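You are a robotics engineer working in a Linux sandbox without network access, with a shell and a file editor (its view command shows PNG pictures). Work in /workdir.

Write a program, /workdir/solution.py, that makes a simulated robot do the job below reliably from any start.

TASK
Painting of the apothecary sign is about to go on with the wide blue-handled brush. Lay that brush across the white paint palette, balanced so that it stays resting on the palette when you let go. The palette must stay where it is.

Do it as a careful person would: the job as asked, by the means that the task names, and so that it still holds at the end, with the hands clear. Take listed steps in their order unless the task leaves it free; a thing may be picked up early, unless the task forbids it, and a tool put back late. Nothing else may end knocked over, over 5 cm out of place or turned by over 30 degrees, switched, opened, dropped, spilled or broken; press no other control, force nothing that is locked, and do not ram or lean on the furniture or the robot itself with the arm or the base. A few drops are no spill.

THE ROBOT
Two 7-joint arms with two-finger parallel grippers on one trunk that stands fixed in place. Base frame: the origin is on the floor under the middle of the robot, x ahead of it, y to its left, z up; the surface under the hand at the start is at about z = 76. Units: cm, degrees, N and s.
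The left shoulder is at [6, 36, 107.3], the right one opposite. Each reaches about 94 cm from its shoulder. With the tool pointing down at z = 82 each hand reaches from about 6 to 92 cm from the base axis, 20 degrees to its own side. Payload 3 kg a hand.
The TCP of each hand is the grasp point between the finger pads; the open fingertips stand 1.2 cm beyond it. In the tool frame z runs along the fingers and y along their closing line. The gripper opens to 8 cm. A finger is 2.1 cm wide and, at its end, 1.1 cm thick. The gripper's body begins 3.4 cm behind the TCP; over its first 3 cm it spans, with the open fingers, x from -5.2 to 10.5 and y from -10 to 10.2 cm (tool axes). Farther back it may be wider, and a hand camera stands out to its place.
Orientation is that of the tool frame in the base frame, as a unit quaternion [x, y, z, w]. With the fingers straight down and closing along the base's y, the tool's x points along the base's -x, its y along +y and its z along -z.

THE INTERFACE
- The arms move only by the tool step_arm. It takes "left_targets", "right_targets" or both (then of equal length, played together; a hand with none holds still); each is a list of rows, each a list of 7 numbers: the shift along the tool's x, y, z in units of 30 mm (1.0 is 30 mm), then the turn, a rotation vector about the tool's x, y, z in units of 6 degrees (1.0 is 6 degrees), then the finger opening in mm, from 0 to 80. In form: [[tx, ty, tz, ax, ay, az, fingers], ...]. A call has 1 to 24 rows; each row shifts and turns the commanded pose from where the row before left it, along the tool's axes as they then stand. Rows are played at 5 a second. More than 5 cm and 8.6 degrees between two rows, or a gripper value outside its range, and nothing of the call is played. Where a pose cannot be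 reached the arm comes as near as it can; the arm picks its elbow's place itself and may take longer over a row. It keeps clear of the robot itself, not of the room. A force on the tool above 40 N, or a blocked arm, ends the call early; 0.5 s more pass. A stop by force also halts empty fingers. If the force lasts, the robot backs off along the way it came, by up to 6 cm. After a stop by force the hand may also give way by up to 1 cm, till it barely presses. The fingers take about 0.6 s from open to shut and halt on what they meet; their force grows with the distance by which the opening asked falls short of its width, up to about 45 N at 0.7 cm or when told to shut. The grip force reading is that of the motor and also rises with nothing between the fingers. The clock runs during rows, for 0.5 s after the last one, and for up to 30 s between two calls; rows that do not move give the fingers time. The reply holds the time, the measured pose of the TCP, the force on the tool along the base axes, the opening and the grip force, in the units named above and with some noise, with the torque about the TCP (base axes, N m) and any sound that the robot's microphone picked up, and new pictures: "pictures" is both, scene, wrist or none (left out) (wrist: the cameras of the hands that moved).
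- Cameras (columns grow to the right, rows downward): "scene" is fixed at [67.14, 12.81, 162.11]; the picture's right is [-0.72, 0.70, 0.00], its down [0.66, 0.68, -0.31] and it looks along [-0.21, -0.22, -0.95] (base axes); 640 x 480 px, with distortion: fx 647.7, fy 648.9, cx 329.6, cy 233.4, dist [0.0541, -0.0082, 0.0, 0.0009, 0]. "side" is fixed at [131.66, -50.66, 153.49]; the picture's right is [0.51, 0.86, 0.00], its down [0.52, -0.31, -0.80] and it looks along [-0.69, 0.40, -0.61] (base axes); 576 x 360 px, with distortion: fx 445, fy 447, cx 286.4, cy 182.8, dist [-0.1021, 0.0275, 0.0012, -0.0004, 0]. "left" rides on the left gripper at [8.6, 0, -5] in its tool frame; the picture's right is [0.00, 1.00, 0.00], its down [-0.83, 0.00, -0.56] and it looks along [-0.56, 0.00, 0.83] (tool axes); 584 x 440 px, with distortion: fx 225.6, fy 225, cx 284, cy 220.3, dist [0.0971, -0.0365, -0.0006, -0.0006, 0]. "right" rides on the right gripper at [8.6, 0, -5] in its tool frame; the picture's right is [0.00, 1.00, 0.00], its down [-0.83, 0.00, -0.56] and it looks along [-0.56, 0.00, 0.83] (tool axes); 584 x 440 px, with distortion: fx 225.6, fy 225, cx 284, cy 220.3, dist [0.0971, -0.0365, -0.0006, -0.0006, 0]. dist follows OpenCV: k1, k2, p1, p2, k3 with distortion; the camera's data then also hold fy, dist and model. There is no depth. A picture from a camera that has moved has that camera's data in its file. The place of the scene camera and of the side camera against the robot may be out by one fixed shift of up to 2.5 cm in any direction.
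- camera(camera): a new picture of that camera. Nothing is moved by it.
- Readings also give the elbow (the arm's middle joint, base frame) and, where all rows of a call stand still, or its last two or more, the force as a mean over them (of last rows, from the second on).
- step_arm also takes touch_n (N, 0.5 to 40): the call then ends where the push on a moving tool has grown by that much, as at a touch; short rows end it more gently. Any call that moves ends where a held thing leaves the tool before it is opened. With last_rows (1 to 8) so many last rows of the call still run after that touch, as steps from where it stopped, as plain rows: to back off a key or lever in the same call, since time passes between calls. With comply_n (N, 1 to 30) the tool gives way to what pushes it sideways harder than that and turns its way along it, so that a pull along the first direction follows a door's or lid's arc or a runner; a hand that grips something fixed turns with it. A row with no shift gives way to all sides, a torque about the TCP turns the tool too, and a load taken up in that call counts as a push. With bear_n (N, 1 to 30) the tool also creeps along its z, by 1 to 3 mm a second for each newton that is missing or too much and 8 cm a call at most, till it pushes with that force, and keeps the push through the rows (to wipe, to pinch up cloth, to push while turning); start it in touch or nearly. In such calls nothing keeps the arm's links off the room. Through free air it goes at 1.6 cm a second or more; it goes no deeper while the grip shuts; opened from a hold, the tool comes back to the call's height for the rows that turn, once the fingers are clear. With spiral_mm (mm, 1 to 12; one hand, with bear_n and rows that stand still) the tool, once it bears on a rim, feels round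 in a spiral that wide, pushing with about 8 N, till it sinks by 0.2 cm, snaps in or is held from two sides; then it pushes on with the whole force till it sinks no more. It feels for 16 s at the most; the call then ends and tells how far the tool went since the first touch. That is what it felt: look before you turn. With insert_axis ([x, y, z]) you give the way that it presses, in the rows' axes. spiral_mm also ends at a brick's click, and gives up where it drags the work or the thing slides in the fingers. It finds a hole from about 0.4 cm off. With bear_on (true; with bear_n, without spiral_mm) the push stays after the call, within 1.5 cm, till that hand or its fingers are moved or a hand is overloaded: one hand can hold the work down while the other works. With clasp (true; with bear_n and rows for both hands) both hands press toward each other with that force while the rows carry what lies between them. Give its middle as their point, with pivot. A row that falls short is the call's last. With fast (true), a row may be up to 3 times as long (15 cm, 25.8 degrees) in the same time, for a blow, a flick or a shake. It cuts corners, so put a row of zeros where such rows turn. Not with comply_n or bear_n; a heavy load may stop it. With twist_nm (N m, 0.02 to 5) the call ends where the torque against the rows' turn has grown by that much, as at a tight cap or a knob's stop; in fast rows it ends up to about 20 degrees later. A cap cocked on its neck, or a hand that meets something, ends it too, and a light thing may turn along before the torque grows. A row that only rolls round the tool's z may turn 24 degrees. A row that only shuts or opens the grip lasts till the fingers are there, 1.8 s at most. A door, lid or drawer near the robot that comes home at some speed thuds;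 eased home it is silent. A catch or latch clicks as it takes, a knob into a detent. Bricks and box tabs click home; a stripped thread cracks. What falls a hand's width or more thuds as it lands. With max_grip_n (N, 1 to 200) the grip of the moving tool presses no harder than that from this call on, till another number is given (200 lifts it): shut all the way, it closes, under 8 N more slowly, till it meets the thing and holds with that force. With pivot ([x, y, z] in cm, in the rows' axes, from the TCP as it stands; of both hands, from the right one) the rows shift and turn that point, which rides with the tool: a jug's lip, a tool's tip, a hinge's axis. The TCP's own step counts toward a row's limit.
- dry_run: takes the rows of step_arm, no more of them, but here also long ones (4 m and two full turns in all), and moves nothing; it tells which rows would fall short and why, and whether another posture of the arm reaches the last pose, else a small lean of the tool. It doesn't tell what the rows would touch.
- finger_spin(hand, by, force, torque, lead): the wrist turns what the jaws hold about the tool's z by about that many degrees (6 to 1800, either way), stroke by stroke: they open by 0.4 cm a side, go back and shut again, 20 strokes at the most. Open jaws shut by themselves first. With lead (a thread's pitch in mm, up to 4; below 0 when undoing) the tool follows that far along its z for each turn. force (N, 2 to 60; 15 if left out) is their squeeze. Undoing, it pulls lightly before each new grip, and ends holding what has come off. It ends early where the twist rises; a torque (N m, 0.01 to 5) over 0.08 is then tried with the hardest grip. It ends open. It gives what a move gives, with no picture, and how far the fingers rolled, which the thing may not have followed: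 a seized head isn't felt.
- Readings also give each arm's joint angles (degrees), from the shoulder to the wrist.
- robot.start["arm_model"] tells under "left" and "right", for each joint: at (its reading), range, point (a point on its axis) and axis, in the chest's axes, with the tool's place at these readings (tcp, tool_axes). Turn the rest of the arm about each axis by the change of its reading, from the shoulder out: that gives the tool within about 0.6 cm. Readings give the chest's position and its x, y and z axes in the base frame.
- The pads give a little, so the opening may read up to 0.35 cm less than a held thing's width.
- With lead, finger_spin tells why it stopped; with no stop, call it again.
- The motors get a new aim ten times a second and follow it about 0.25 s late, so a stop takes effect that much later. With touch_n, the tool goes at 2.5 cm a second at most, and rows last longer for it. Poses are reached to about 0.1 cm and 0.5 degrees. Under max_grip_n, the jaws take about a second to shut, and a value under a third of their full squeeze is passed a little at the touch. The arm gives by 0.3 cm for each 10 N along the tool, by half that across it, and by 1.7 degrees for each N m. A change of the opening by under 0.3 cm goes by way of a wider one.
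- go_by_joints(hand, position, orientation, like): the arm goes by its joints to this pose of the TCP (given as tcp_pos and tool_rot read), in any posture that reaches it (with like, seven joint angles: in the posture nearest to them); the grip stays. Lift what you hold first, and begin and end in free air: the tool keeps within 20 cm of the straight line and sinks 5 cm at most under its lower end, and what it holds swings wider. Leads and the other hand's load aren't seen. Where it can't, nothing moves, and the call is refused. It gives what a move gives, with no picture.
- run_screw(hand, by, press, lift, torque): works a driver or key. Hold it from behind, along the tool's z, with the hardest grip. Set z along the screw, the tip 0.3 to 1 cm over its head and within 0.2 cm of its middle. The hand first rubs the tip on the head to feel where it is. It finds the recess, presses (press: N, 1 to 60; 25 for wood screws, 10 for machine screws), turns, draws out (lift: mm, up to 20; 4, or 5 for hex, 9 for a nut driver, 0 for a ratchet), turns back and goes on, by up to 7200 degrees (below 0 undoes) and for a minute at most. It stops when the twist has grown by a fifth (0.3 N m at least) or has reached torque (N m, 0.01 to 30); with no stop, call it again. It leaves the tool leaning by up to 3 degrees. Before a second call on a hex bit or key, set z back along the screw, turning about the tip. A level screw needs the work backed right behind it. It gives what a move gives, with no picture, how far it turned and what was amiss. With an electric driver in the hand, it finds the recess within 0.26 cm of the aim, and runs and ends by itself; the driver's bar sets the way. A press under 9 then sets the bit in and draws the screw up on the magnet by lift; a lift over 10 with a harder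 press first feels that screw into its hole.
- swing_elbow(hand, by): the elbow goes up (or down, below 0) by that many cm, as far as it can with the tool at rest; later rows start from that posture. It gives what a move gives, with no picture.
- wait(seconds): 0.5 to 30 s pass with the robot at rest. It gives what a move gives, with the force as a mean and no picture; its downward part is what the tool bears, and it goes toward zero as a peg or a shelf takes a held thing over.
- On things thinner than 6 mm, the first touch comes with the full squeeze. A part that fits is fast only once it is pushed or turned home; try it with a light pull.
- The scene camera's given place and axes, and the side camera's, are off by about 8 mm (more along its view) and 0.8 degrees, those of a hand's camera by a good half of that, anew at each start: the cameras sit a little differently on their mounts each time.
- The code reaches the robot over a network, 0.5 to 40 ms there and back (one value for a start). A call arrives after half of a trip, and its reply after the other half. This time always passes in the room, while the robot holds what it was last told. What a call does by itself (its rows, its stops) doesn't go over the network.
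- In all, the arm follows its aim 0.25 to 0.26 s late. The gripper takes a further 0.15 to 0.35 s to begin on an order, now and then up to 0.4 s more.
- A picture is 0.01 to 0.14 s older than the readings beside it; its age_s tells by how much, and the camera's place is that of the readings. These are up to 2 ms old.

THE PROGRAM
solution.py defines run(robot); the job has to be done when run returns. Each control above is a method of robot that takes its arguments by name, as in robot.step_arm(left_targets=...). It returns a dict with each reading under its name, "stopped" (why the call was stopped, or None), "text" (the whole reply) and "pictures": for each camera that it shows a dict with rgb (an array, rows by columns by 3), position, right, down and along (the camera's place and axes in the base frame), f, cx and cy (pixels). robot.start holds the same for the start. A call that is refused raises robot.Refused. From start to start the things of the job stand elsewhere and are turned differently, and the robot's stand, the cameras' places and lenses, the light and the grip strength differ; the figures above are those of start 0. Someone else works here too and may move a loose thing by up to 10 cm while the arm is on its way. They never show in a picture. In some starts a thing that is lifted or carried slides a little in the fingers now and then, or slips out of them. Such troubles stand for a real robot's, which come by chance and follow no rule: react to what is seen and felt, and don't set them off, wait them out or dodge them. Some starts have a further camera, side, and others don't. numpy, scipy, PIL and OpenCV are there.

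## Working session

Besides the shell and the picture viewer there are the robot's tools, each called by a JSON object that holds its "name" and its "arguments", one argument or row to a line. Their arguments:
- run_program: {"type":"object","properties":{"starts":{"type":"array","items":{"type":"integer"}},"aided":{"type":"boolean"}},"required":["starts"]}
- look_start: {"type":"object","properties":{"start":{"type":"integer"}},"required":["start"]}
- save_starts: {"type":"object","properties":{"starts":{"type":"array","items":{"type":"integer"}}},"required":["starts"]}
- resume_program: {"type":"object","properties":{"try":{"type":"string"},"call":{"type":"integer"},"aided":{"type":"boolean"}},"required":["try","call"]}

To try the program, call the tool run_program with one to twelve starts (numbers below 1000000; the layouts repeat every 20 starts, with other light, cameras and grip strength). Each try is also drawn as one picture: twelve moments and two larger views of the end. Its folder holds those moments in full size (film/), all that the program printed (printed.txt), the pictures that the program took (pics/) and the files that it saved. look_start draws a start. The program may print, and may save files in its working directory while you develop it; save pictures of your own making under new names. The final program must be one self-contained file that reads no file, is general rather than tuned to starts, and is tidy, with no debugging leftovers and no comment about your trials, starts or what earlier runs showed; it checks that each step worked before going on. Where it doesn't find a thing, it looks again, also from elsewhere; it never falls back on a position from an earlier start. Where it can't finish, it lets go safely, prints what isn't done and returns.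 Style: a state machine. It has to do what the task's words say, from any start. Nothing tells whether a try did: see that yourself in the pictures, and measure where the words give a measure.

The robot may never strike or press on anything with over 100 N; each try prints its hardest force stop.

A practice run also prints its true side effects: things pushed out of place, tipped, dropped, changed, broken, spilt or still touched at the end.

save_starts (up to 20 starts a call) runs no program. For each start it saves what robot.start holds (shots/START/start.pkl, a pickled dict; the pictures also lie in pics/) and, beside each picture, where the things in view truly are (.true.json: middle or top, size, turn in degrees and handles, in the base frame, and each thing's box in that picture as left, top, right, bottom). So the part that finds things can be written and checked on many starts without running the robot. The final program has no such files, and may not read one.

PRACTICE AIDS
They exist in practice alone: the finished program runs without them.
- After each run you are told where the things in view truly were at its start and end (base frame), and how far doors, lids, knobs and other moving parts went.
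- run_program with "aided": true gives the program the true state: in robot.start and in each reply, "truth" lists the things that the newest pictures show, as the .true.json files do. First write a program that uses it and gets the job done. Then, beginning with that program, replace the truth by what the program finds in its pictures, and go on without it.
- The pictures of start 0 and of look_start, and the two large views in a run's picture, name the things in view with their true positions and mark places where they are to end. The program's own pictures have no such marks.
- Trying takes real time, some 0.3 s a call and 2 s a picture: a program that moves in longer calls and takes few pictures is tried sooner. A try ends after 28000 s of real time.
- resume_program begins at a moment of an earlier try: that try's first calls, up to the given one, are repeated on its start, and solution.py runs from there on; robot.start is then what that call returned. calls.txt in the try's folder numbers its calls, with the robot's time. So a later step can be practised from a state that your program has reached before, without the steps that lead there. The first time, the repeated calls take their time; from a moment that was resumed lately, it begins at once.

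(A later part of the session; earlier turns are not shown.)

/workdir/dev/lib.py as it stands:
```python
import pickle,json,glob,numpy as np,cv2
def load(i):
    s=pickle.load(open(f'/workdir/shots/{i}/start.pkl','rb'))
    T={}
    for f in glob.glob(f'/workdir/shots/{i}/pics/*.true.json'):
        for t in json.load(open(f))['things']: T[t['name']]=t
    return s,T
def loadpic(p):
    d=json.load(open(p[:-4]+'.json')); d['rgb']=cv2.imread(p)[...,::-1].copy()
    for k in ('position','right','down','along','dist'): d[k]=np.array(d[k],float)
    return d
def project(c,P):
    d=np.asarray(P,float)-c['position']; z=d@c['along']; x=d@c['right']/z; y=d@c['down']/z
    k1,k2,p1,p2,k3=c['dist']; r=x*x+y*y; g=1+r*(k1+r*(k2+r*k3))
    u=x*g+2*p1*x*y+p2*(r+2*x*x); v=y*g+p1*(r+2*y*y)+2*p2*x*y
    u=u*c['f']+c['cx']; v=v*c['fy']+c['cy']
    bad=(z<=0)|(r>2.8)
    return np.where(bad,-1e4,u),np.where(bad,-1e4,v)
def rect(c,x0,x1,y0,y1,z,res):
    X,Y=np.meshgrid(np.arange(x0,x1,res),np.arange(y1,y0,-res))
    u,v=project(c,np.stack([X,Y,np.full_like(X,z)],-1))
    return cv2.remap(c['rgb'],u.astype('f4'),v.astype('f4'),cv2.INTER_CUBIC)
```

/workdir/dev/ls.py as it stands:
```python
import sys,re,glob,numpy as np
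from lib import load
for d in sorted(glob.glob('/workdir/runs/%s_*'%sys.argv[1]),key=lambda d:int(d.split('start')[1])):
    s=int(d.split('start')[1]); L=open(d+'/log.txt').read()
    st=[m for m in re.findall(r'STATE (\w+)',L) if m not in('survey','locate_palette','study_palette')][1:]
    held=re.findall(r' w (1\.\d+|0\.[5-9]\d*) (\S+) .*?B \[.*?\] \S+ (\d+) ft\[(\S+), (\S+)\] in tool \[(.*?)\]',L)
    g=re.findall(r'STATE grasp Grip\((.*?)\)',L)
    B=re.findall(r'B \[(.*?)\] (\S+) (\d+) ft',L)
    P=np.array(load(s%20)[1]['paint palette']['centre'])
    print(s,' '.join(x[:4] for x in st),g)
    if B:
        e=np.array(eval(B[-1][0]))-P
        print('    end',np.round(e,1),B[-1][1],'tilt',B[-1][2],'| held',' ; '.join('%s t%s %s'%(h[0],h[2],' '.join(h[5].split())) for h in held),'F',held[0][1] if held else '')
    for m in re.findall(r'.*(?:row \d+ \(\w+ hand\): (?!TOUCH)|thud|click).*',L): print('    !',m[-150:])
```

{"name": "run_program", "arguments": {
  "starts": [40,42,43,45,46,47,48,49,50,52,53,54],
  "aided": true
}}

```text
start 40: the program ran to its end; ended at 75 s after 41 calls; force stops 0; side effects: none; picture: runs/009_start40/film.png
truly, at the start (base frame, cm): varnish brush middle [50.6, 5.5, 76.7], turned -17.0 degrees; paint palette middle [74.3, -8.8, 76.6], turned -90.0 degrees; tube cap middle [49.8, 19.2, 78.4], turned 93.0 degrees; tube cap middle [50.3, 29.5, 78.4], turned 87.0 degrees; lamp black paint tube middle [58.1, 19.6, 77.3], turned 93.0 degrees; antique gold paint tube middle [58.6, 29.0, 77.3], turned 87.0 degrees; tube cap middle [49.3, 36.3, 78.4], turned 92.0 degrees; terry rag middle [60.7, -12.0, 76.9]; copper paint tube middle [57.6, 36.7, 77.3], turned 92.0 degrees; tube cap middle [49.8, 45.0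, 78.4], turned 90.0 degrees; olive green paint tube middle [58.1, 45.0, 77.3], turned 90.0 degrees; apothecary sign middle [68.6, -36.1, 76.6], turned -90.0 degrees; felt sheet middle [71.0, -36.7, 76.1]; detail brush middle [78.0, 36.0, 76.3], turned -86.0 degrees; flat paint brush middle [53.8, -54.6, 76.7], turned 63.0 degrees; felt scrap middle [79.0, 3.6, 77.2]
truly, at the end (base frame, cm): varnish brush middle [74.1, -8.9, 77.9], turned -35.0 degrees; paint palette middle [74.3, -8.8, 76.6], turned -90.0 degrees; tube cap middle [49.8, 45.0, 78.4], turned 90.0 degrees; tube cap middle [49.3, 36.3, 78.4], turned 92.0 degrees; tube cap middle [50.3, 29.5, 78.4], turned 87.0 degrees; olive green paint tube middle [58.1, 45.0, 77.3], turned 90.0 degrees; copper paint tube middle [57.6, 36.7, 77.3], turned 92.0 degrees; flat paint brush middle [53.8, -54.6, 76.7], turned 63.0 degrees; antique gold paint tube middle [58.6, 29.0, 77.3], turned 87.0 degrees; tube cap middle [57.7, -57.5, 78.4], turned 92.0 degrees; tube cap middle [49.8, 19.2, 78.4], turned 93.0 degrees; apothecary sign middle [68.6, -36.1, 76.6], turned -90.0 degrees; pearl grey paint tube middle [66.0, -57.3, 77.3], turned 92.0 degrees; lamp black paint tube middle [58.1, 19.6, 77.3], turned 93.0 degrees; felt sheet middle [71.0, -36.7, 76.1]
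Done: the brush rests across the palette.

start 42: the program ran to its end; ended at 56 s after 29 calls; force stops 0; side effects: none; picture: runs/009_start42/film.png
truly, at the start (base frame, cm): varnish brush middle [48.2, -6.9, 76.7], turned -87.0 degrees; paint palette middle [74.3, -13.8, 76.6], turned -90.0 degrees; tube cap middle [49.8, 14.2, 78.4], turned 93.0 degrees; lamp black paint tube middle [58.1, 14.6, 77.3], turned 93.0 degrees; tube cap middle [50.3, 24.5, 78.4], turned 87.0 degrees; antique gold paint tube middle [58.6, 24.0, 77.3], turned 87.0 degrees; tube cap middle [49.3, 31.3, 78.4], turned 92.0 degrees; copper paint tube middle [57.6, 31.7, 77.3], turned 92.0 degrees; apothecary sign middle [68.6, -41.1, 76.6], turned -90.0 degrees; felt sheet middle [71.0, -41.7, 76.1]; flat paint brush middle [53.8, -59.6, 76.7], turned 63.0 degrees; terry rag middle [60.7, -17.0, 76.9]; felt scrap middle [79.0, -1.4, 77.2]; tube cap middle [49.8, 40.0, 78.4], turned 90.0 degrees; tube cap middle [57.7, -62.5, 78.4], turned 92.0 degrees; olive green paint tube middle [58.1, 40.0, 77.3], turned 90.0 degrees
truly, at the end (base frame, cm): varnish brush middle [74.4, -14.1, 77.9], turned -39.0 degrees; paint palette middle [74.3, -13.8, 76.6], turned -90.0 degrees; tube cap middle [49.8, 40.0, 78.4], turned 90.0 degrees; tube cap middle [49.3, 31.3, 78.4], turned 92.0 degrees; olive green paint tube middle [58.1, 40.0, 77.3], turned 90.0 degrees; copper paint tube middle [57.6, 31.7, 77.3], turned 92.0 degrees; tube cap middle [50.3, 24.5, 78.4], turned 87.0 degrees; flat paint brush middle [53.8, -59.6, 76.7], turned 63.0 degrees; antique gold paint tube middle [58.6, 24.0, 77.3], turned 87.0 degrees; tube cap middle [57.7, -62.5, 78.4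], turned 92.0 degrees; apothecary sign middle [68.6, -41.1, 76.6], turned -90.0 degrees; tube cap middle [49.8, 14.2, 78.4], turned 93.0 degrees; felt sheet middle [71.0, -41.7, 76.1]; pearl grey paint tube middle [66.0, -62.3, 77.3], turned 92.0 degrees; lamp black paint tube middle [58.1, 14.6, 77.3], turned 93.0 degrees; terry rag middle [60.7, -17.0, 76.9]
Done: the brush rests across the palette.

start 43: the program ran to its end; ended at 113 s after 68 calls; force stops 1, the hardest at 40 N; side effects: none; picture: runs/009_start43/film.png
truly, at the start (base frame, cm): varnish brush middle [56.6, 9.7, 76.7], turned -169.0 degrees; paint palette middle [79.3, -8.8, 76.6], turned -90.0 degrees; tube cap middle [54.8, 19.2, 78.4], turned 93.0 degrees; tube cap middle [55.3, 29.5, 78.4], turned 87.0 degrees; lamp black paint tube middle [63.1, 19.6, 77.3], turned 93.0 degrees; tube cap middle [54.3, 36.3, 78.4], turned 92.0 degrees; antique gold paint tube middle [63.6, 29.0, 77.3], turned 87.0 degrees; copper paint tube middle [62.6, 36.7, 77.3], turned 92.0 degrees; terry rag middle [65.7, -12.0, 76.9]; tube cap middle [54.8, 45.0, 78.4], turned 90.0 degrees; olive green paint tube middle [63.1, 45.0, 77.3], turned 90.0 degrees; apothecary sign middle [73.6, -36.1, 76.6], turned -90.0 degrees; felt sheet middle [76.0, -36.7, 76.1]; flat paint brush middle [58.8, -54.6, 76.7], turned 63.0 degrees; felt scrap middle [84.0, 3.6, 77.2]; detail brush middle [83.0, 36.0, 76.3], turned -86.0 degrees
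truly, at the end (base frame, cm): varnish brush middle [79.1, -8.8, 77.9], turned -44.0 degrees; paint palette middle [79.3, -8.8, 76.6], turned -90.0 degrees; tube cap middle [54.8, 45.0, 78.4], turned 90.0 degrees; tube cap middle [54.3, 36.3, 78.4], turned 92.0 degrees; tube cap middle [55.3, 29.5, 78.4], turned 87.0 degrees; olive green paint tube middle [63.1, 45.0, 77.3], turned 90.0 degrees; copper paint tube middle [62.6, 36.7, 77.3], turned 92.0 degrees; flat paint brush middle [58.8, -54.6, 76.7], turned 63.0 degrees; antique gold paint tube middle [63.6, 29.0, 77.3], turned 87.0 degrees; tube cap middle [62.7, -57.5, 78.4], turned 92.0 degrees; tube cap middle [54.8, 19.2, 78.4], turned 93.0 degrees; lamp black paint tube middle [63.1, 19.6, 77.3], turned 93.0 degrees; apothecary sign middle [73.6, -36.1, 76.6], turned -90.0 degrees; pearl grey paint tube middle [71.0, -57.3, 77.3], turned 92.0 degrees; felt sheet middle [76.0, -36.7, 76.1]
Done: the brush rests across the palette.

start 45: the program ran to its end; ended at 59 s after 30 calls; force stops 0; side effects: none; picture: runs/009_start45/film.png
truly, at the start (base frame, cm): varnish brush middle [54.0, -7.2, 76.7], turned -67.0 degrees; paint palette middle [79.3, -8.8, 76.6], turned -90.0 degrees; lamp black paint tube middle [63.1, 19.6, 77.3], turned 93.0 degrees; tube cap middle [54.8, 19.2, 78.4], turned 93.0 degrees; antique gold paint tube middle [63.6, 29.0, 77.3], turned 87.0 degrees; tube cap middle [55.3, 29.5, 78.4], turned 87.0 degrees; copper paint tube middle [62.6, 36.7, 77.3], turned 92.0 degrees; tube cap middle [54.3, 36.3, 78.4], turned 92.0 degrees; flat paint brush middle [58.8, -54.6, 76.7], turned 63.0 degrees; apothecary sign middle [73.6, -36.1, 76.6],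 turned -90.0 degrees; felt scrap middle [84.0, 3.6, 77.2]; tube cap middle [62.7, -57.5, 78.4], turned 92.0 degrees; felt sheet middle [76.0, -36.7, 76.1]; detail brush middle [83.0, 36.0, 76.3], turned -86.0 degrees; terry rag middle [65.7, -12.0, 76.9]; pearl grey paint tube middle [71.0, -57.3, 77.3], turned 92.0 degrees
truly, at the end (base frame, cm): varnish brush middle [79.0, -9.1, 77.9], turned -44.0 degrees; paint palette middle [79.3, -8.8, 76.6], turned -90.0 degrees; tube cap middle [54.8, 45.0, 78.4], turned 90.0 degrees; tube cap middle [54.3, 36.3, 78.4], turned 92.0 degrees; tube cap middle [55.3, 29.5, 78.4], turned 87.0 degrees; olive green paint tube middle [63.1, 45.0, 77.3], turned 90.0 degrees; copper paint tube middle [62.6, 36.7, 77.3], turned 92.0 degrees; flat paint brush middle [58.8, -54.6, 76.7], turned 63.0 degrees; antique gold paint tube middle [63.6, 29.0, 77.3], turned 87.0 degrees; tube cap middle [62.7, -57.5, 78.4], turned 92.0 degrees; tube cap middle [54.8, 19.2, 78.4], turned 93.0 degrees; lamp black paint tube middle [63.1, 19.6, 77.3], turned 93.0 degrees; apothecary sign middle [73.6, -36.1, 76.6], turned -90.0 degrees; pearl grey paint tube middle [71.0, -57.3, 77.3], turned 92.0 degrees; felt sheet middle [76.0, -36.7, 76.1]
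Done: the brush rests across the palette.

start 46: the program ran to its end; ended at 64 s after 31 calls; force stops 0; side effects: none; picture: runs/009_start46/film.png
truly, at the start (base frame, cm): varnish brush middle [48.6, -6.8, 76.7], turned 65.0 degrees; paint palette middle [74.3, -13.8, 76.6], turned -90.0 degrees; tube cap middle [49.8, 14.2, 78.4], turned 93.0 degrees; lamp black paint tube middle [58.1, 14.6, 77.3], turned 93.0 degrees; antique gold paint tube middle [58.6, 24.0, 77.3], turned 87.0 degrees; tube cap middle [50.3, 24.5, 78.4], turned 87.0 degrees; apothecary sign middle [68.6, -41.1, 76.6], turned -90.0 degrees; flat paint brush middle [53.8, -59.6, 76.7], turned 63.0 degrees; felt sheet middle [71.0, -41.7, 76.1]; tube cap middle [49.3, 31.3, 78.4], turned 92.0 degrees; copper paint tube middle [57.6, 31.7, 77.3], turned 92.0 degrees; terry rag middle [60.7, -17.0, 76.9]; tube cap middle [57.7, -62.5, 78.4], turned 92.0 degrees; felt scrap middle [79.0, -1.4, 77.2]; pearl grey paint tube middle [66.0, -62.3, 77.3], turned 92.0 degrees; tube cap middle [49.8, 40.0, 78.4], turned 90.0 degrees
truly, at the end (base frame, cm): varnish brush middle [74.4, -14.3, 77.9], turned -38.0 degrees; paint palette middle [74.3, -13.8, 76.6], turned -90.0 degrees; tube cap middle [49.8, 40.0, 78.4], turned 90.0 degrees; tube cap middle [49.3, 31.3, 78.4], turned 92.0 degrees; olive green paint tube middle [58.1, 40.0, 77.3], turned 90.0 degrees; copper paint tube middle [57.6, 31.7, 77.3], turned 92.0 degrees; tube cap middle [50.3, 24.5, 78.4], turned 87.0 degrees; flat paint brush middle [53.8, -59.6, 76.7], turned 63.0 degrees; antique gold paint tube middle [58.6, 24.0, 77.3], turned 87.0 degrees; tube cap middle [57.7, -62.5, 78.4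], turned 92.0 degrees; apothecary sign middle [68.6, -41.1, 76.6], turned -90.0 degrees; tube cap middle [49.8, 14.2, 78.4], turned 93.0 degrees; felt sheet middle [71.0, -41.7, 76.1]; pearl grey paint tube middle [66.0, -62.3, 77.3], turned 92.0 degrees; lamp black paint tube middle [58.1, 14.6, 77.3], turned 93.0 degrees; terry rag middle [60.7, -17.0, 76.9]
Done: the brush rests across the palette.

start 47: the program ran to its end; ended at 60 s after 30 calls; force stops 0; side effects: none; picture: runs/009_start47/film.png
truly, at the start (base frame, cm): varnish brush middle [62.4, 9.0, 76.7], turned 42.0 degrees; paint palette middle [79.3, -3.8, 76.6], turned -90.0 degrees; tube cap middle [54.8, 24.2, 78.4], turned 93.0 degrees; tube cap middle [55.3, 34.5, 78.4], turned 87.0 degrees; lamp black paint tube middle [63.1, 24.6, 77.3], turned 93.0 degrees; tube cap middle [54.3, 41.3, 78.4], turned 92.0 degrees; antique gold paint tube middle [63.6, 34.0, 77.3], turned 87.0 degrees; copper paint tube middle [62.6, 41.7, 77.3], turned 92.0 degrees; terry rag middle [65.7, -7.0, 76.9]; tube cap middle [54.8, 50.0, 78.4], turned 90.0 degrees; apothecary sign middle [73.6, -31.1, 76.6], turned -90.0 degrees; olive green paint tube middle [63.1, 50.0, 77.3], turned 90.0 degrees; felt sheet middle [76.0, -31.7, 76.1]; flat paint brush middle [58.8, -49.6, 76.7], turned 63.0 degrees; tube cap middle [62.7, -52.5, 78.4], turned 92.0 degrees; pearl grey paint tube middle [71.0, -52.3, 77.3], turned 92.0 degrees
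truly, at the end (base frame, cm): varnish brush middle [79.2, -4.0, 77.9], turned -40.0 degrees; paint palette middle [79.3, -3.8, 76.6], turned -90.0 degrees; tube cap middle [54.3, 41.3, 78.4], turned 92.0 degrees; tube cap middle [54.8, 50.0, 78.4], turned 90.0 degrees; tube cap middle [55.3, 34.5, 78.4], turned 87.0 degrees; copper paint tube middle [62.6, 41.7, 77.3], turned 92.0 degrees; flat paint brush middle [58.8, -49.6, 76.7], turned 63.0 degrees; olive green paint tube middle [63.1, 50.0, 77.3], turned 90.0 degrees; tube cap middle [54.8, 24.2, 78.4], turned 93.0 degrees; tube cap middle [62.7, -52.5, 78.4], turned 92.0 degrees; antique gold paint tube middle [63.6, 34.0, 77.3], turned 87.0 degrees; lamp black paint tube middle [63.1, 24.6, 77.3], turned 93.0 degrees; pearl grey paint tube middle [71.0, -52.3, 77.3], turned 92.0 degrees; apothecary sign middle [73.6, -31.1, 76.6], turned -90.0 degrees; felt sheet middle [76.0, -31.7, 76.1]
Done: the brush rests across the palette.

start 48: the program ran to its end; ended at 81 s after 44 calls; force stops 0; side effects: none; picture: runs/009_start48/film.png
truly, at the start (base frame, cm): varnish brush middle [55.4, -3.8, 76.7], turned 11.0 degrees; paint palette middle [81.0, -15.4, 76.6], turned 85.0 degrees; tube cap middle [54.8, 14.2, 78.4], turned 93.0 degrees; lamp black paint tube middle [63.1, 14.6, 77.3], turned 93.0 degrees; tube cap middle [55.3, 24.5, 78.4], turned 87.0 degrees; antique gold paint tube middle [63.6, 24.0, 77.3], turned 87.0 degrees; tube cap middle [54.3, 31.3, 78.4], turned 92.0 degrees; copper paint tube middle [62.6, 31.7, 77.3], turned 92.0 degrees; terry rag middle [65.7, -17.0, 76.9]; tube cap middle [54.8, 40.0, 78.4], turned 90.0 degrees; olive green paint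 tube middle [63.1, 40.0, 77.3], turned 90.0 degrees; apothecary sign middle [73.6, -41.1, 76.6], turned -90.0 degrees; detail brush middle [83.0, 31.0, 76.3], turned -86.0 degrees; felt sheet middle [76.0, -41.7, 76.1]; felt scrap middle [84.0, -1.4, 77.2]; flat paint brush middle [58.8, -59.6, 76.7], turned 63.0 degrees
truly, at the end (base frame, cm): varnish brush middle [80.8, -15.7, 77.9], turned -40.0 degrees; paint palette middle [81.0, -15.4, 76.6], turned 85.0 degrees; tube cap middle [54.8, 40.0, 78.4], turned 90.0 degrees; tube cap middle [54.3, 31.3, 78.4], turned 92.0 degrees; olive green paint tube middle [63.1, 40.0, 77.3], turned 90.0 degrees; tube cap middle [55.3, 24.5, 78.4], turned 87.0 degrees; copper paint tube middle [62.6, 31.7, 77.3], turned 92.0 degrees; flat paint brush middle [58.8, -59.6, 76.7], turned 63.0 degrees; antique gold paint tube middle [63.6, 24.0, 77.3], turned 87.0 degrees; tube cap middle [62.7, -62.5, 78.4], turned 92.0 degrees; tube cap middle [54.8, 14.2, 78.4], turned 93.0 degrees; apothecary sign middle [73.6, -41.1, 76.6], turned -90.0 degrees; lamp black paint tube middle [63.1, 14.6, 77.3], turned 93.0 degrees; pearl grey paint tube middle [71.0, -62.3, 77.3], turned 92.0 degrees; felt sheet middle [76.0, -41.7, 76.1]; terry rag middle [65.7, -17.0, 76.9]
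Done: the brush rests across the palette.

start 49: the program ran to its end; ended at 78 s after 43 calls; force stops 0; side effects: none; picture: runs/009_start49/film.png
truly, at the start (base frame, cm): varnish brush middle [59.0, 4.0, 76.7], turned -74.0 degrees; paint palette middle [84.3, -8.8, 76.6], turned -90.0 degrees; tube cap middle [59.8, 19.2, 78.4], turned 93.0 degrees; terry rag middle [70.7, -12.0, 76.9]; tube cap middle [60.3, 29.5, 78.4], turned 87.0 degrees; apothecary sign middle [78.6, -36.1, 76.6], turned -90.0 degrees; tube cap middle [59.3, 36.3, 78.4], turned 92.0 degrees; lamp black paint tube middle [68.1, 19.6, 77.3], turned 93.0 degrees; felt sheet middle [81.0, -36.7, 76.1]; antique gold paint tube middle [68.6, 29.0, 77.3], turned 87.0 degrees; flat paint brush middle [63.8, -54.6, 76.7], turned 63.0 degrees; copper paint tube middle [67.6, 36.6, 77.3], turned 92.0 degrees; tube cap middle [59.8, 45.0, 78.4], turned 90.0 degrees; tube cap middle [67.7, -57.5, 78.4], turned 92.0 degrees; olive green paint tube middle [68.1, 45.0, 77.3], turned 90.0 degrees; pearl grey paint tube middle [76.0, -57.3, 77.3], turned 92.0 degrees
truly, at the end (base frame, cm): varnish brush middle [84.2, -9.0, 77.9], turned -43.0 degrees; paint palette middle [84.3, -8.8, 76.6], turned -90.0 degrees; tube cap middle [59.8, 45.0, 78.4], turned 90.0 degrees; tube cap middle [59.3, 36.3, 78.4], turned 92.0 degrees; tube cap middle [60.3, 29.5, 78.4], turned 87.0 degrees; copper paint tube middle [67.6, 36.6, 77.3], turned 92.0 degrees; olive green paint tube middle [68.1, 45.0, 77.3], turned 90.0 degrees; flat paint brush middle [63.8, -54.6, 76.7], turned 63.0 degrees; tube cap middle [59.8, 19.2, 78.4], turned 93.0 degrees; antique gold paint tube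 middle [68.6, 29.0, 77.3], turned 87.0 degrees; tube cap middle [67.7, -57.5, 78.4], turned 92.0 degrees; lamp black paint tube middle [68.1, 19.6, 77.3], turned 93.0 degrees
Done: the brush rests across the palette.

start 50: the program ran to its end; ended at 58 s after 29 calls; force stops 0; side effects: none; picture: runs/009_start50/film.png
truly, at the start (base frame, cm): varnish brush middle [56.6, -8.1, 76.7], turned -90.0 degrees; paint palette middle [79.3, -8.8, 76.6], turned -90.0 degrees; tube cap middle [54.8, 19.2, 78.4], turned 93.0 degrees; lamp black paint tube middle [63.1, 19.6, 77.3], turned 93.0 degrees; tube cap middle [55.3, 29.5, 78.4], turned 87.0 degrees; antique gold paint tube middle [63.6, 29.0, 77.3], turned 87.0 degrees; tube cap middle [54.3, 36.3, 78.4], turned 92.0 degrees; copper paint tube middle [62.6, 36.7, 77.3], turned 92.0 degrees; terry rag middle [65.7, -12.0, 76.9]; tube cap middle [54.8, 45.0, 78.4], turned 90.0 degrees; olive green paint tube middle [63.1, 45.0, 77.3], turned 90.0 degrees; felt scrap middle [84.0, 3.7, 77.2]; apothecary sign middle [73.6, -36.1, 76.6], turned -90.0 degrees; flat paint brush middle [58.8, -54.6, 76.7], turned 63.0 degrees; felt sheet middle [76.1, -36.7, 76.1]; detail brush middle [83.0, 36.0, 76.3], turned -86.0 degrees
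truly, at the end (base frame, cm): varnish brush middle [79.3, -8.8, 77.9], turned -39.0 degrees; paint palette middle [79.3, -8.8, 76.6], turned -90.0 degrees; tube cap middle [54.8, 45.0, 78.4], turned 90.0 degrees; tube cap middle [54.3, 36.3, 78.4], turned 92.0 degrees; tube cap middle [55.3, 29.5, 78.4], turned 87.0 degrees; olive green paint tube middle [63.1, 45.0, 77.3], turned 90.0 degrees; copper paint tube middle [62.6, 36.7, 77.3], turned 92.0 degrees; flat paint brush middle [58.8, -54.6, 76.7], turned 63.0 degrees; antique gold paint tube middle [63.6, 29.0, 77.3], turned 87.0 degrees; tube cap middle [62.7, -57.5, 78.4], turned 92.0 degrees; tube cap middle [54.8, 19.2, 78.4], turned 93.0 degrees; lamp black paint tube middle [63.1, 19.6, 77.3], turned 93.0 degrees; apothecary sign middle [73.6, -36.1, 76.6], turned -90.0 degrees; pearl grey paint tube middle [71.0, -57.3, 77.3], turned 92.0 degrees; felt sheet middle [76.1, -36.7, 76.1]
Done: the brush rests across the palette.

start 52: the program ran to its end; ended at 106 s after 59 calls; force stops 0; side effects: none; picture: runs/009_start52/film.png
truly, at the start (base frame, cm): varnish brush middle [55.8, 3.7, 76.7], turned 80.0 degrees; paint palette middle [79.3, -3.8, 76.6], turned -90.0 degrees; lamp black paint tube middle [63.1, 24.6, 77.3], turned 93.0 degrees; tube cap middle [54.8, 24.2, 78.4], turned 93.0 degrees; antique gold paint tube middle [63.6, 34.0, 77.3], turned 87.0 degrees; tube cap middle [55.3, 34.5, 78.4], turned 87.0 degrees; copper paint tube middle [62.6, 41.7, 77.3], turned 92.0 degrees; tube cap middle [54.3, 41.3, 78.4], turned 92.0 degrees; felt scrap middle [84.0, 8.7, 77.2]; detail brush middle [83.0, 41.0, 76.3], turned -86.0 degrees; olive green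 paint tube middle [63.1, 50.0, 77.3], turned 90.0 degrees; tube cap middle [54.8, 50.0, 78.4], turned 90.0 degrees; apothecary sign middle [73.6, -31.1, 76.6], turned -90.0 degrees; terry rag middle [65.7, -7.0, 76.9]; mixing cup middle [97.0, 25.0, 79.5], turned -90.0 degrees; flat paint brush middle [58.8, -49.6, 76.7], turned 63.0 degrees
truly, at the end (base frame, cm): varnish brush middle [79.0, -3.8, 77.9], turned -44.0 degrees; paint palette middle [79.3, -3.8, 76.6], turned -90.0 degrees; tube cap middle [54.3, 41.3, 78.4], turned 92.0 degrees; tube cap middle [55.3, 34.5, 78.4], turned 87.0 degrees; tube cap middle [54.8, 50.0, 78.4], turned 90.0 degrees; copper paint tube middle [62.6, 41.7, 77.3], turned 92.0 degrees; flat paint brush middle [58.8, -49.6, 76.7], turned 63.0 degrees; tube cap middle [54.8, 24.2, 78.4], turned 93.0 degrees; olive green paint tube middle [63.1, 50.0, 77.3], turned 90.0 degrees; tube cap middle [62.7, -52.5, 78.4], turned 92.0 degrees; antique gold paint tube middle [63.6, 34.0, 77.3], turned 87.0 degrees; lamp black paint tube middle [63.1, 24.6, 77.3], turned 93.0 degrees; pearl grey paint tube middle [71.0, -52.3, 77.3], turned 92.0 degrees; apothecary sign middle [73.6, -31.1, 76.6], turned -90.0 degrees; felt sheet middle [76.1, -31.7, 76.1]
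Done: the brush rests across the palette.

start 53: the program ran to its end; ended at 56 s after 29 calls; force stops 0; side effects: none; picture: runs/009_start53/film.png
truly, at the start (base frame, cm): varnish brush middle [61.1, -4.2, 76.7], turned -104.0 degrees; paint palette middle [84.3, -8.8, 76.6], turned -90.0 degrees; tube cap middle [59.8, 19.2, 78.4], turned 93.0 degrees; tube cap middle [60.3, 29.5, 78.4], turned 87.0 degrees; lamp black paint tube middle [68.1, 19.6, 77.3], turned 93.0 degrees; tube cap middle [59.3, 36.3, 78.4], turned 92.0 degrees; antique gold paint tube middle [68.6, 29.0, 77.3], turned 87.0 degrees; copper paint tube middle [67.6, 36.6, 77.3], turned 92.0 degrees; tube cap middle [59.8, 45.0, 78.4], turned 90.0 degrees; terry rag middle [70.7, -12.0, 76.9]; apothecary sign middle [78.6, -36.1, 76.6], turned -90.0 degrees; olive green paint tube middle [68.1, 45.0, 77.3], turned 90.0 degrees; felt sheet middle [81.0, -36.7, 76.1]; flat paint brush middle [63.8, -54.6, 76.7], turned 63.0 degrees; tube cap middle [67.7, -57.5, 78.4], turned 92.0 degrees; detail brush middle [88.0, 36.0, 76.3], turned -86.0 degrees
truly, at the end (base frame, cm): varnish brush middle [84.2, -8.9, 77.9], turned -36.0 degrees; paint palette middle [84.3, -8.8, 76.6], turned -90.0 degrees; tube cap middle [59.8, 45.0, 78.4], turned 90.0 degrees; tube cap middle [59.3, 36.3, 78.4], turned 92.0 degrees; tube cap middle [60.3, 29.5, 78.4], turned 87.0 degrees; copper paint tube middle [67.6, 36.6, 77.3], turned 92.0 degrees; olive green paint tube middle [68.1, 45.0, 77.3], turned 90.0 degrees; flat paint brush middle [63.8, -54.6, 76.7], turned 63.0 degrees; tube cap middle [59.8, 19.2, 78.4], turned 93.0 degrees; antique gold paint tube middle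 [68.6, 29.0, 77.3], turned 87.0 degrees; tube cap middle [67.7, -57.5, 78.4], turned 92.0 degrees; lamp black paint tube middle [68.1, 19.6, 77.3], turned 93.0 degrees; pearl grey paint tube middle [76.0, -57.3, 77.3], turned 92.0 degrees; apothecary sign middle [78.6, -36.1, 76.6], turned -90.0 degrees
Done: the brush rests across the palette.

start 54: the program ran to its end; ended at 101 s after 56 calls; force stops 0; side effects: none; picture: runs/009_start54/film.png
truly, at the start (base frame, cm): varnish brush middle [52.4, -9.1, 76.7], turned 64.0 degrees; paint palette middle [79.3, -13.8, 76.6], turned -90.0 degrees; lamp black paint tube middle [63.1, 14.6, 77.3], turned 93.0 degrees; tube cap middle [54.8, 14.2, 78.4], turned 93.0 degrees; antique gold paint tube middle [63.6, 24.0, 77.3], turned 87.0 degrees; tube cap middle [55.3, 24.5, 78.4], turned 87.0 degrees; tube cap middle [54.3, 31.3, 78.4], turned 92.0 degrees; copper paint tube middle [62.6, 31.7, 77.3], turned 92.0 degrees; terry rag middle [65.7, -17.0, 76.9]; felt scrap middle [84.0, -1.3, 77.2]; olive green paint tube middle [63.1, 40.0, 77.3], turned 90.0 degrees; apothecary sign middle [73.6, -41.1, 76.6], turned -90.0 degrees; tube cap middle [54.8, 40.0, 78.4], turned 90.0 degrees; detail brush middle [83.0, 31.0, 76.3], turned -86.0 degrees; felt sheet middle [76.1, -41.7, 76.1]; flat paint brush middle [58.8, -59.6, 76.7], turned 63.0 degrees
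truly, at the end (base frame, cm): varnish brush middle [78.7, -13.9, 77.9], turned -41.0 degrees; paint palette middle [79.3, -13.8, 76.6], turned -90.0 degrees; tube cap middle [54.8, 40.0, 78.4], turned 90.0 degrees; tube cap middle [54.3, 31.3, 78.4], turned 92.0 degrees; olive green paint tube middle [63.1, 40.0, 77.3], turned 90.0 degrees; tube cap middle [55.3, 24.5, 78.4], turned 87.0 degrees; copper paint tube middle [62.6, 31.7, 77.3], turned 92.0 degrees; flat paint brush middle [58.8, -59.6, 76.7], turned 63.0 degrees; antique gold paint tube middle [63.6, 24.0, 77.3], turned 87.0 degrees; tube cap middle [62.7, -62.5, 78.4], turned 92.0 degrees; apothecary sign middle [73.6, -41.1, 76.6], turned -90.0 degrees; tube cap middle [54.8, 14.2, 78.4], turned 93.0 degrees; pearl grey paint tube middle [71.0, -62.3, 77.3], turned 92.0 degrees; felt sheet middle [76.1, -41.7, 76.1]; lamp black paint tube middle [63.1, 14.6, 77.3], turned 93.0 degrees; terry rag middle [65.7, -17.0, 76.9]
Done: the brush rests across the palette.
```

```bash
cd /workdir/dev; python3 ls.py 009
```

```text
40 aim reac aim aim reac gras lift carr line lowe chec fini ['-2.00 l0.0']
    end [-0.2 -0.1  1.3] -35.0 tilt 0 | held 1.29 t1 1.2 -0. 0.7 ; 1.29 t0 1.2 0. 0.7 ; 1.29 t0 1.2 -0. 0.7 ; 1.29 t0 1.2 0. 0.7 F 27.5
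42 aim reac gras lift carr line lowe chec fini ['-2.00 l0.0']
    end [ 0.1 -0.3  1.3] -39.0 tilt 0 | held 1.28 t1 2.3 0.1 0.7 ; 1.28 t1 2.3 -0. 0.7 ; 1.28 t1 2.3 0. 0.7 ; 1.28 t1 2.3 0. 0.7 F 25.9
43 aim reac aim aim reac gras lift reco aim reac gras aim reac gras lift carr line lowe chec fini ['-2.00 l0.0', '-1.00 l0.0', '-3.00 l0.0']
    end [-0.2  0.   1.3] -44.0 tilt 0 | held 1.25 t0 2.5 0. 0.7 ; 1.23 t35 3.6 0. 0.7 ; 1.23 t35 3.5 0.1 0.7 ; 1.24 t14 3.5 0. 0.7 ; 1.24 t14 3.6 0.1 0.8 F 26.8
    ! .62] q7 29.1 w 0.01 21.3 fz 0.1 | B [62.2, 8.1, 76.7] -166.0 35 ft[75.3, 78.1] in tool [1.2 0.8 7.9] row 8 (right hand): the held thing left the tool 
    ! 6.0 35 ft[75.3, 78.1] in tool [1.7 0.  0.5] row 1 (right hand): the force on the tool passed its limit at 40 N (the readings are from after the stop) 
45 aim reac gras lift carr line lowe chec fini ['-2.00 l0.0']
    end [-0.3 -0.3  1.3] -44.0 tilt 0 | held 1.25 t1 2.6 0. 0.6 ; 1.25 t1 2.6 0. 0.6 ; 1.25 t1 2.6 -0. 0.7 ; 1.25 t1 2.6 -0. 0.6 F 38.8
46 aim reac gras lift carr line lowe chec fini ['-2.00 l0.0']
    end [ 0.1 -0.5  1.3] -38.0 tilt 0 | held 1.31 t1 1.9 -0. 0.6 ; 1.31 t1 1.9 -0. 0.7 ; 1.31 t1 1.8 0. 0.7 ; 1.31 t1 1.9 0. 0.6 F 28.6
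47 aim reac gras lift carr line lowe chec fini ['-3.00 l0.0']
    end [-0.1 -0.2  1.3] -40.0 tilt 0 | held 1.22 t0 3.4 -0. 0.6 ; 1.22 t1 3.4 0. 0.7 ; 1.22 t0 3.4 -0. 0.7 ; 1.22 t0 3.5 0. 0.6 F 32.8
48 aim reac gras lift reco aim reac gras lift carr line lowe chec fini ['-2.00 l0.0', '-1.00 l0.0']
    end [-0.2 -0.3  1.3] -40.0 tilt 36 | held 1.26 t0 2.3 -0. 0.7 ; 1.25 t0 1.3 -0. 0.7 ; 1.25 t0 1.3 0. 0.7 ; 1.23 t21 1.3 0. 0.7 ; 1.23 t21 1.3 0. 0.7 F 35.7
    ! 4.48] q7 -138.1 w 0.0 25.6 fz 0.6 | B [54.9, -4.0, 76.7] 11.0 0 ft[76.0, 77.4] in tool [1.9 0.1 7.8] row 8 (right hand): the held thing left the tool 
49 aim reac aim aim reac gras lift carr line lowe chec fini ['-3.00 l15.0']
    end [-0.1 -0.2  1.3] -43.0 tilt 0 | held 1.27 t0 3.4 -0. 1.9 ; 1.27 t0 3.4 0.1 1.9 ; 1.27 t0 3.4 0. 1.9 ; 1.27 t1 3.4 0. 1.9 F 19.9
50 aim reac gras lift carr line lowe chec fini ['-2.00 l0.0']
    end [0.  0.  1.3] -39.0 tilt 0 | held 1.26 t1 2.3 0. 0.6 ; 1.26 t1 2.3 0. 0.6 ; 1.26 t1 2.4 0. 0.6 ; 1.26 t1 2.4 -0. 0.6 F 38.2
52 aim reac gras lift reco aim reac gras lift reco loca aim reac gras lift carr line lowe chec fini ['-3.00 l3.0', '-3.00 l0.0', '-3.00 l6.0']
    end [-0.3  0.   1.3] -44.0 tilt 0 | held 1.26 t0 3.5 0. 0.9 ; 1.26 t0 3.7 -0. 0.5 ; 1.23 t1 3.5 -0.1 1.1 ; 1.23 t1 3.5 -0.1 1.1 ; 1.23 t1 3.5 -0. 1.1 ; 1.23 t0 3.5 0. 1.1 F 38.3
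    ! 3] q7 -196.6 w 0.0 27.4 fz -0.2 | B [55.6, 2.0, 76.7] 80.0 0 ft[76.0, 77.4] in tool [ 3.5 -0.2  6.3] row 7 (right hand): the held thing left the tool 
53 aim reac gras lift carr line lowe chec fini ['-3.00 l12.0']
    end [-0.1 -0.1  1.3] -36.0 tilt 0 | held 1.25 t0 2.6 0. 1.4 ; 1.25 t0 2.7 -0. 1.4 ; 1.25 t0 2.6 -0. 1.5 ; 1.25 t1 2.7 0. 1.4 F 37.1
54 aim reac aim aim reac gras lift reco aim reac gras lift carr line lowe chec fini ['-2.00 l0.0', '-1.00 l0.0']
    end [-0.6 -0.1  1.3] -41.0 tilt 1 | held 1.3 t0 1.9 -0.1 0.7 ; 1.3 t2 1. -0. 0.5 ; 1.27 t10 1. 0. 0.6 ; 1.28 t19 1.5 -0. 0.8 ; 1.28 t19 1.5 -0. 0.7 F 22.2
    ! .41] q7 -180.0 w 0.0 16.5 fz -0.5 | B [49.2, -2.5, 76.7] 69.0 0 ft[76.0, 77.4] in tool [0.5 1.8 7.7] row 8 (right hand): the held thing left the tool 
```

```bash
cd /workdir; sed -n '/STATE grasp/,$p' runs/009_start43/log.txt | grep -v "sight_brush" | cut -c1-200 | head -75; echo; sed -n '/STATE recover/,$p' runs/009_start52/log.txt | cut -c1-170 | sed -n '22,45p'; ls runs/009_start48/pics | grep png | tr '\n' ' '
```

```text
STATE grasp Grip(-2.00 l0.0) None
  #29 43.5 r [63.49, 7.61, 77.38] q7 29.5 w 1.25 26.8 fz -0.2 | B [61.0, 7.1, 76.7] -168.0 0 ft[76.0, 77.4] in tool [2.5 0.  0.7]  
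       track_brush Brush(61.4 7.0 76.7 y-167 p0.0)
STATE lift Grip(-2.00 l0.0) None
  #30 46.0 r [63.58, 7.56, 84.62] q7 29.1 w 0.01 21.3 fz 0.1 | B [62.2, 8.1, 76.7] -166.0 35 ft[75.3, 78.1] in tool [1.2 0.8 7.9] row 8 (right hand): the held thing left the tool 
STATE recover Grip(-2.00 l0.0) None
  #31 47.7 r [63.58, 7.56, 84.62] q7 29.1 w 3.2 0.2 fz -0.1   
  #32 48.9 r [63.58, 7.56, 84.62] q7 29.1 w 3.2 0.1 fz 0.7   
  #33 50.6 r [63.46, 7.55, 96.04] q7 28.3 w 7.99 0.0 fz -0.1 | B [62.2, 8.1, 76.7] -166.0 35 ft[75.3, 78.1] in tool [ 1.2  0.8 19.3]  
       fit_brush Brush(63.0 8.2 76.7 y-166 p0.0) 0.10
STATE aim Grip(-2.00 l0.0) None
  #35 52.5 r [61.95, -1.41, 96.03] q7 20.9 w 7.99 0.1 fz -0.6 | B [62.2, 8.1, 76.7] -166.0 35 ft[75.3, 78.1] in tool [-2.6  9.3 19.3]  
       fit_brush Brush(62.9 8.1 76.7 y-166 p0.0) 0.10
  #36 54.3 r [60.95, 7.72, 85.46] q7 28.5 w 7.99 0.1 fz -0.3 | B [62.2, 8.1, 76.7] -166.0 35 ft[75.3, 78.1] in tool [-1.4  0.   8.8]  
       fit_brush Brush(63.0 8.2 76.4 y-166 p0.4) 0.03
       fit_brush Brush(62.8 8.2 76.7 y-166 p0.0) 0.09
  #38 56.1 r [63.91, 8.4, 81.34] q7 27.8 w 4.2 0.1 fz -0.2   
STATE reach_down Grip(-1.00 l0.0) None
  #39 59.5 r [63.88, 8.38, 77.81] q7 28.0 w 4.2 0.1 fz -0.4   
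  #40 62.2 r [63.89, 8.45, 77.2] q7 28.0 w 4.18 0.0 fz 1.3   
  #41 camera {'camera': 'right'} | B [62.2, 8.1, 76.7] -166.0 35 ft[75.3, 78.1]
       track_brush Brush(62.6 8.1 76.7 y-166 p0.0)
STATE grasp Grip(-1.00 l0.0) None
  #42 63.2 r [63.85, 8.48, 77.24] q7 28.0 w 2.92 1.7 fz 0.3 | B [62.2, 8.1, 76.7] -166.0 35 ft[75.3, 78.1] in tool [1.7 0.  0.5] row 1 (right hand): the force on the tool passed its limit at 40 N (the
       track_brush Brush(62.5 8.0 76.7 y-166 p0.0)
  #43 64.7 r [63.87, 8.47, 77.24] q7 28.0 w 3.23 0.0 fz -0.1   
  #44 66.7 r [63.93, 8.42, 84.44] q7 27.6 w 3.23 0.1 fz 0.2   
STATE aim Grip(-1.00 l0.0) None
  #45 68.4 r [63.84, 8.36, 95.97] q7 26.7 w 8.03 0.1 fz 0.5   
  #47 70.2 r [61.65, -1.35, 96.05] q7 20.9 w 8.03 0.0 fz -0.4 | B [62.2, 8.1, 76.7] -166.0 35 ft[75.3, 78.1] in tool [-2.8  9.1 19.3]  
       fit_brush Brush(62.9 8.1 76.7 y-166 p0.0) 0.10
  #48 72.0 r [61.01, 7.64, 85.5] q7 28.3 w 8.03 0.1 fz 1.1 | B [62.2, 8.1, 76.7] -166.0 35 ft[75.3, 78.1] in tool [-1.3  0.2  8.8]  
       fit_brush Brush(63.0 8.2 76.4 y-166 p0.5) 0.04
       fit_brush Brush(62.8 8.2 76.7 y-166 p0.0) 0.12
  #50 73.8 r [65.65, 8.84, 81.38] q7 26.7 w 4.22 0.1 fz 0.2   
STATE reach_down Grip(-3.00 l0.0) None
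  #51 77.4 r [65.7, 8.85, 77.57] q7 26.8 w 4.22 0.1 fz 0.2   
  #52 79.2 r [65.69, 8.84, 77.22] q7 26.6 w 4.22 0.1 fz 0.5  row 6 (right hand): TOUCH 
  #53 80.3 r [65.68, 8.84, 77.41] q7 26.8 w 4.22 0.1 fz -0.1   
  #54 camera {'camera': 'right'} | B [62.2, 8.1, 76.7] -166.0 35 ft[75.3, 78.1]
       track_brush Brush(62.6 8.1 76.7 y-166 p0.0)
STATE grasp Grip(-3.00 l0.0) None
  #55 81.9 r [65.68, 8.84, 77.4] q7 26.8 w 1.23 26.9 fz 0.8 | B [62.2, 8.0, 76.7] -167.0 35 ft[75.3, 78.1] in tool [3.6 0.  0.7]  
       track_brush Brush(62.7 8.0 76.7 y-166 p0.0)
STATE lift Grip(-3.00 l0.0) None
  #56 84.0 r [65.71, 8.89, 84.48] q7 26.5 w 1.23 26.8 fz -0.4 | B [62.3, 8.1, 83.8] -167.0 35 ft[82.4, 85.2] in tool [3.5 0.1 0.7]  
STATE carry Grip(-3.00 l0.0) None
       track_brush Brush(62.7 8.0 76.7 y-166 p0.0)
       grip Grip(-3.10 l0.1)
  #58 88.8 r [73.54, -11.77, 84.53] q7 -107.6 w 1.24 26.8 fz 0.1 | B [76.3, -14.0, 83.8] -39.0 14 ft[82.8, 84.8] in tool [3.5 0.  0.7]  
       find_palette Pal(78.8 -8.7 y-35 s0.979)
STATE line_up Grip(-3.10 l0.1) Brush(79.9 -8.7 77.9 y-39 p0.0)
       track_brush Brush(62.6 8.0 76.7 y-165 p0.0)
       grip Grip(-3.21 l0.1)
  #59 91.2 r [76.42, -6.43, 84.46] q7 -103.0 w 1.24 27.2 fz -0.6   
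  #60 94.2 r [76.47, -6.4, 79.8] q7 -102.2 w 1.24 26.5 fz -0.3 | B [79.0, -8.9, 79.0] -44.0 14 ft[78.0, 80.1] in tool [3.6 0.1 0.8]  
       track_brush Brush(62.6 8.0 76.7 y-165 p0.0)
       grip Grip(-3.20 l0.1)
STATE lower Grip(-3.21 l0.1) Brush(78.8 -8.7 77.9 y-43 p0.0)
  #61 98.3 r [76.4, -6.43, 78.66] q7 -102.1 w 1.24 27.5 fz 0.6  row 18 (right hand): TOUCH 
  #62 99.8 r [76.4, -6.43, 78.66] q7 -102.1 w 3.24 0.1 fz -0.3   
  #63 101.6 r [76.4, -6.4, 84.52] q7 -102.4 w 3.24 0.3 fz 0.1   
STATE check Grip(-3.21 l0.1) Brush(78.8 -8.7 77.9 y-43 p0.0)
  #64 103.5 r [76.41, -6.4, 84.51] q7 -102.4 w 7.94 0.1 fz 0.8 | B [79.1, -8.8, 77.9] -44.0 0 ft[77.2, 78.6] in tool [ 3.6 -0.1  6.6]  
  #65 105.3 r [72.29, -10.87, 93.48] q7 -103.6 w 7.94 0.1 fz -0.7 | B [79.1, -8.8, 77.9] -44.0 0 ft[77.2, 78.6] in tool [ 3.4 -6.2 15.6]  
       find_palette Pal(78.7 -8.4 y-35 s1.005)
       fit_brush Brush(78.5 -8.4 77.9 y-44 p0.0) 0.08
       fit_brush Brush(78.5 -8.2 77.5 y-44 p-0.4) 0.05
STATE finish Grip(-3.21 l0.1) Brush(78.8 -8.7 77.9 y-43 p0.0)
  #66 107.7 r [72.4, -10.9, 105.94] q7 -106.3 w 7.94 0.0 fz 0.0   
  #68 112.7 r [44.0, -41.91, 106.05] q7 -17.3 w 7.94 0.1 fz 0.1   

  #30 53.4 r [55.02, -1.39, 77.23] q7 -193.5 w 1.26 39.0 fz -1.3 | B [55.7, 2.2, 76.7] 80.0 0 ft[75.9, 77.5] in tool [ 3.7 -0.   0.5]  
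       track_brush Brush(55.7 1.8 76.7 y80 p0.0)
STATE lift Grip(-3.00 l0.0) None
  #31 55.4 r [55.14, -1.44, 83.03] q7 -196.6 w 0.0 27.4 fz -0.2 | B [55.6, 2.0, 76.7] 80.0 0 ft[76.0, 77.4] in tool [ 3.5 -0.2  6.3] row 7 (right hand): the held thing le
STATE recover Grip(-3.00 l0.0) None
  #32 56.9 r [55.17, -1.46, 82.99] q7 -196.5 w 3.19 0.0 fz 0.1   
  #33 58.2 r [55.1, -1.5, 84.42] q7 -197.3 w 3.19 0.0 fz -0.1   
  #34 60.0 r [55.14, -1.45, 96.02] q7 -204.1 w 7.97 0.0 fz -0.1 | B [55.6, 2.0, 76.7] 80.0 0 ft[76.0, 77.4] in tool [ 3.4 -0.2 19.3]  
       sight_brush None
STATE locate_brush Grip(-3.00 l0.0) None
  #35 camera {'camera': 'scene'} | B [55.6, 2.0, 76.7] 80.0 0 ft[76.0, 77.4]
       sight_brush None
  #36 camera {'camera': 'side'} | B [55.6, 2.0, 76.7] 80.0 0 ft[76.0, 77.4]
       sight_brush Sight(L11.6 b1)
       fit_brush Brush(54.4 1.3 76.7 y79 p0.0) 0.09
STATE aim Grip(-3.00 l0.0) None
  #38 62.5 r [46.25, 6.26, 95.77] q7 -192.9 w 7.97 0.1 fz 0.3 | B [55.6, 2.0, 76.7] 80.0 0 ft[76.0, 77.4] in tool [-2.4 10.1 19. ]  
       sight_brush Sight(L11.0 b1)
       fit_brush Brush(55.3 1.4 76.7 y80 p0.0) 0.06
  #39 64.5 r [55.73, 3.36, 85.89] q7 -195.8 w 7.97 0.1 fz 0.1 | B [55.6, 2.0, 76.7] 80.0 0 ft[76.0, 77.4] in tool [-1.4  0.1  9.2]  
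       sight_brush Sight(L10.8 b1)
       fit_brush Brush(55.5 1.3 76.4 y79 p-0.3) 0.08
       fit_brush Brush(55.5 1.4 76.7 y79 p0.0) 0.05
  #41 66.4 r [55.0, -1.39, 81.35] q7 -196.7 w 4.15 0.1 fz -1.2   
000_left.png 000_right.png 000_scene.png 000_side.png 001_scene.png 006_scene.png 008_right.png 013_right.png 014_right.png 021_right.png 022_right.png 023_right.png 027_right.png 029_right.png 030_right.png 038_right.png 039_right.png 041_right.png 043_right.png 046_right.png 052_right.png 053_right.png 
```

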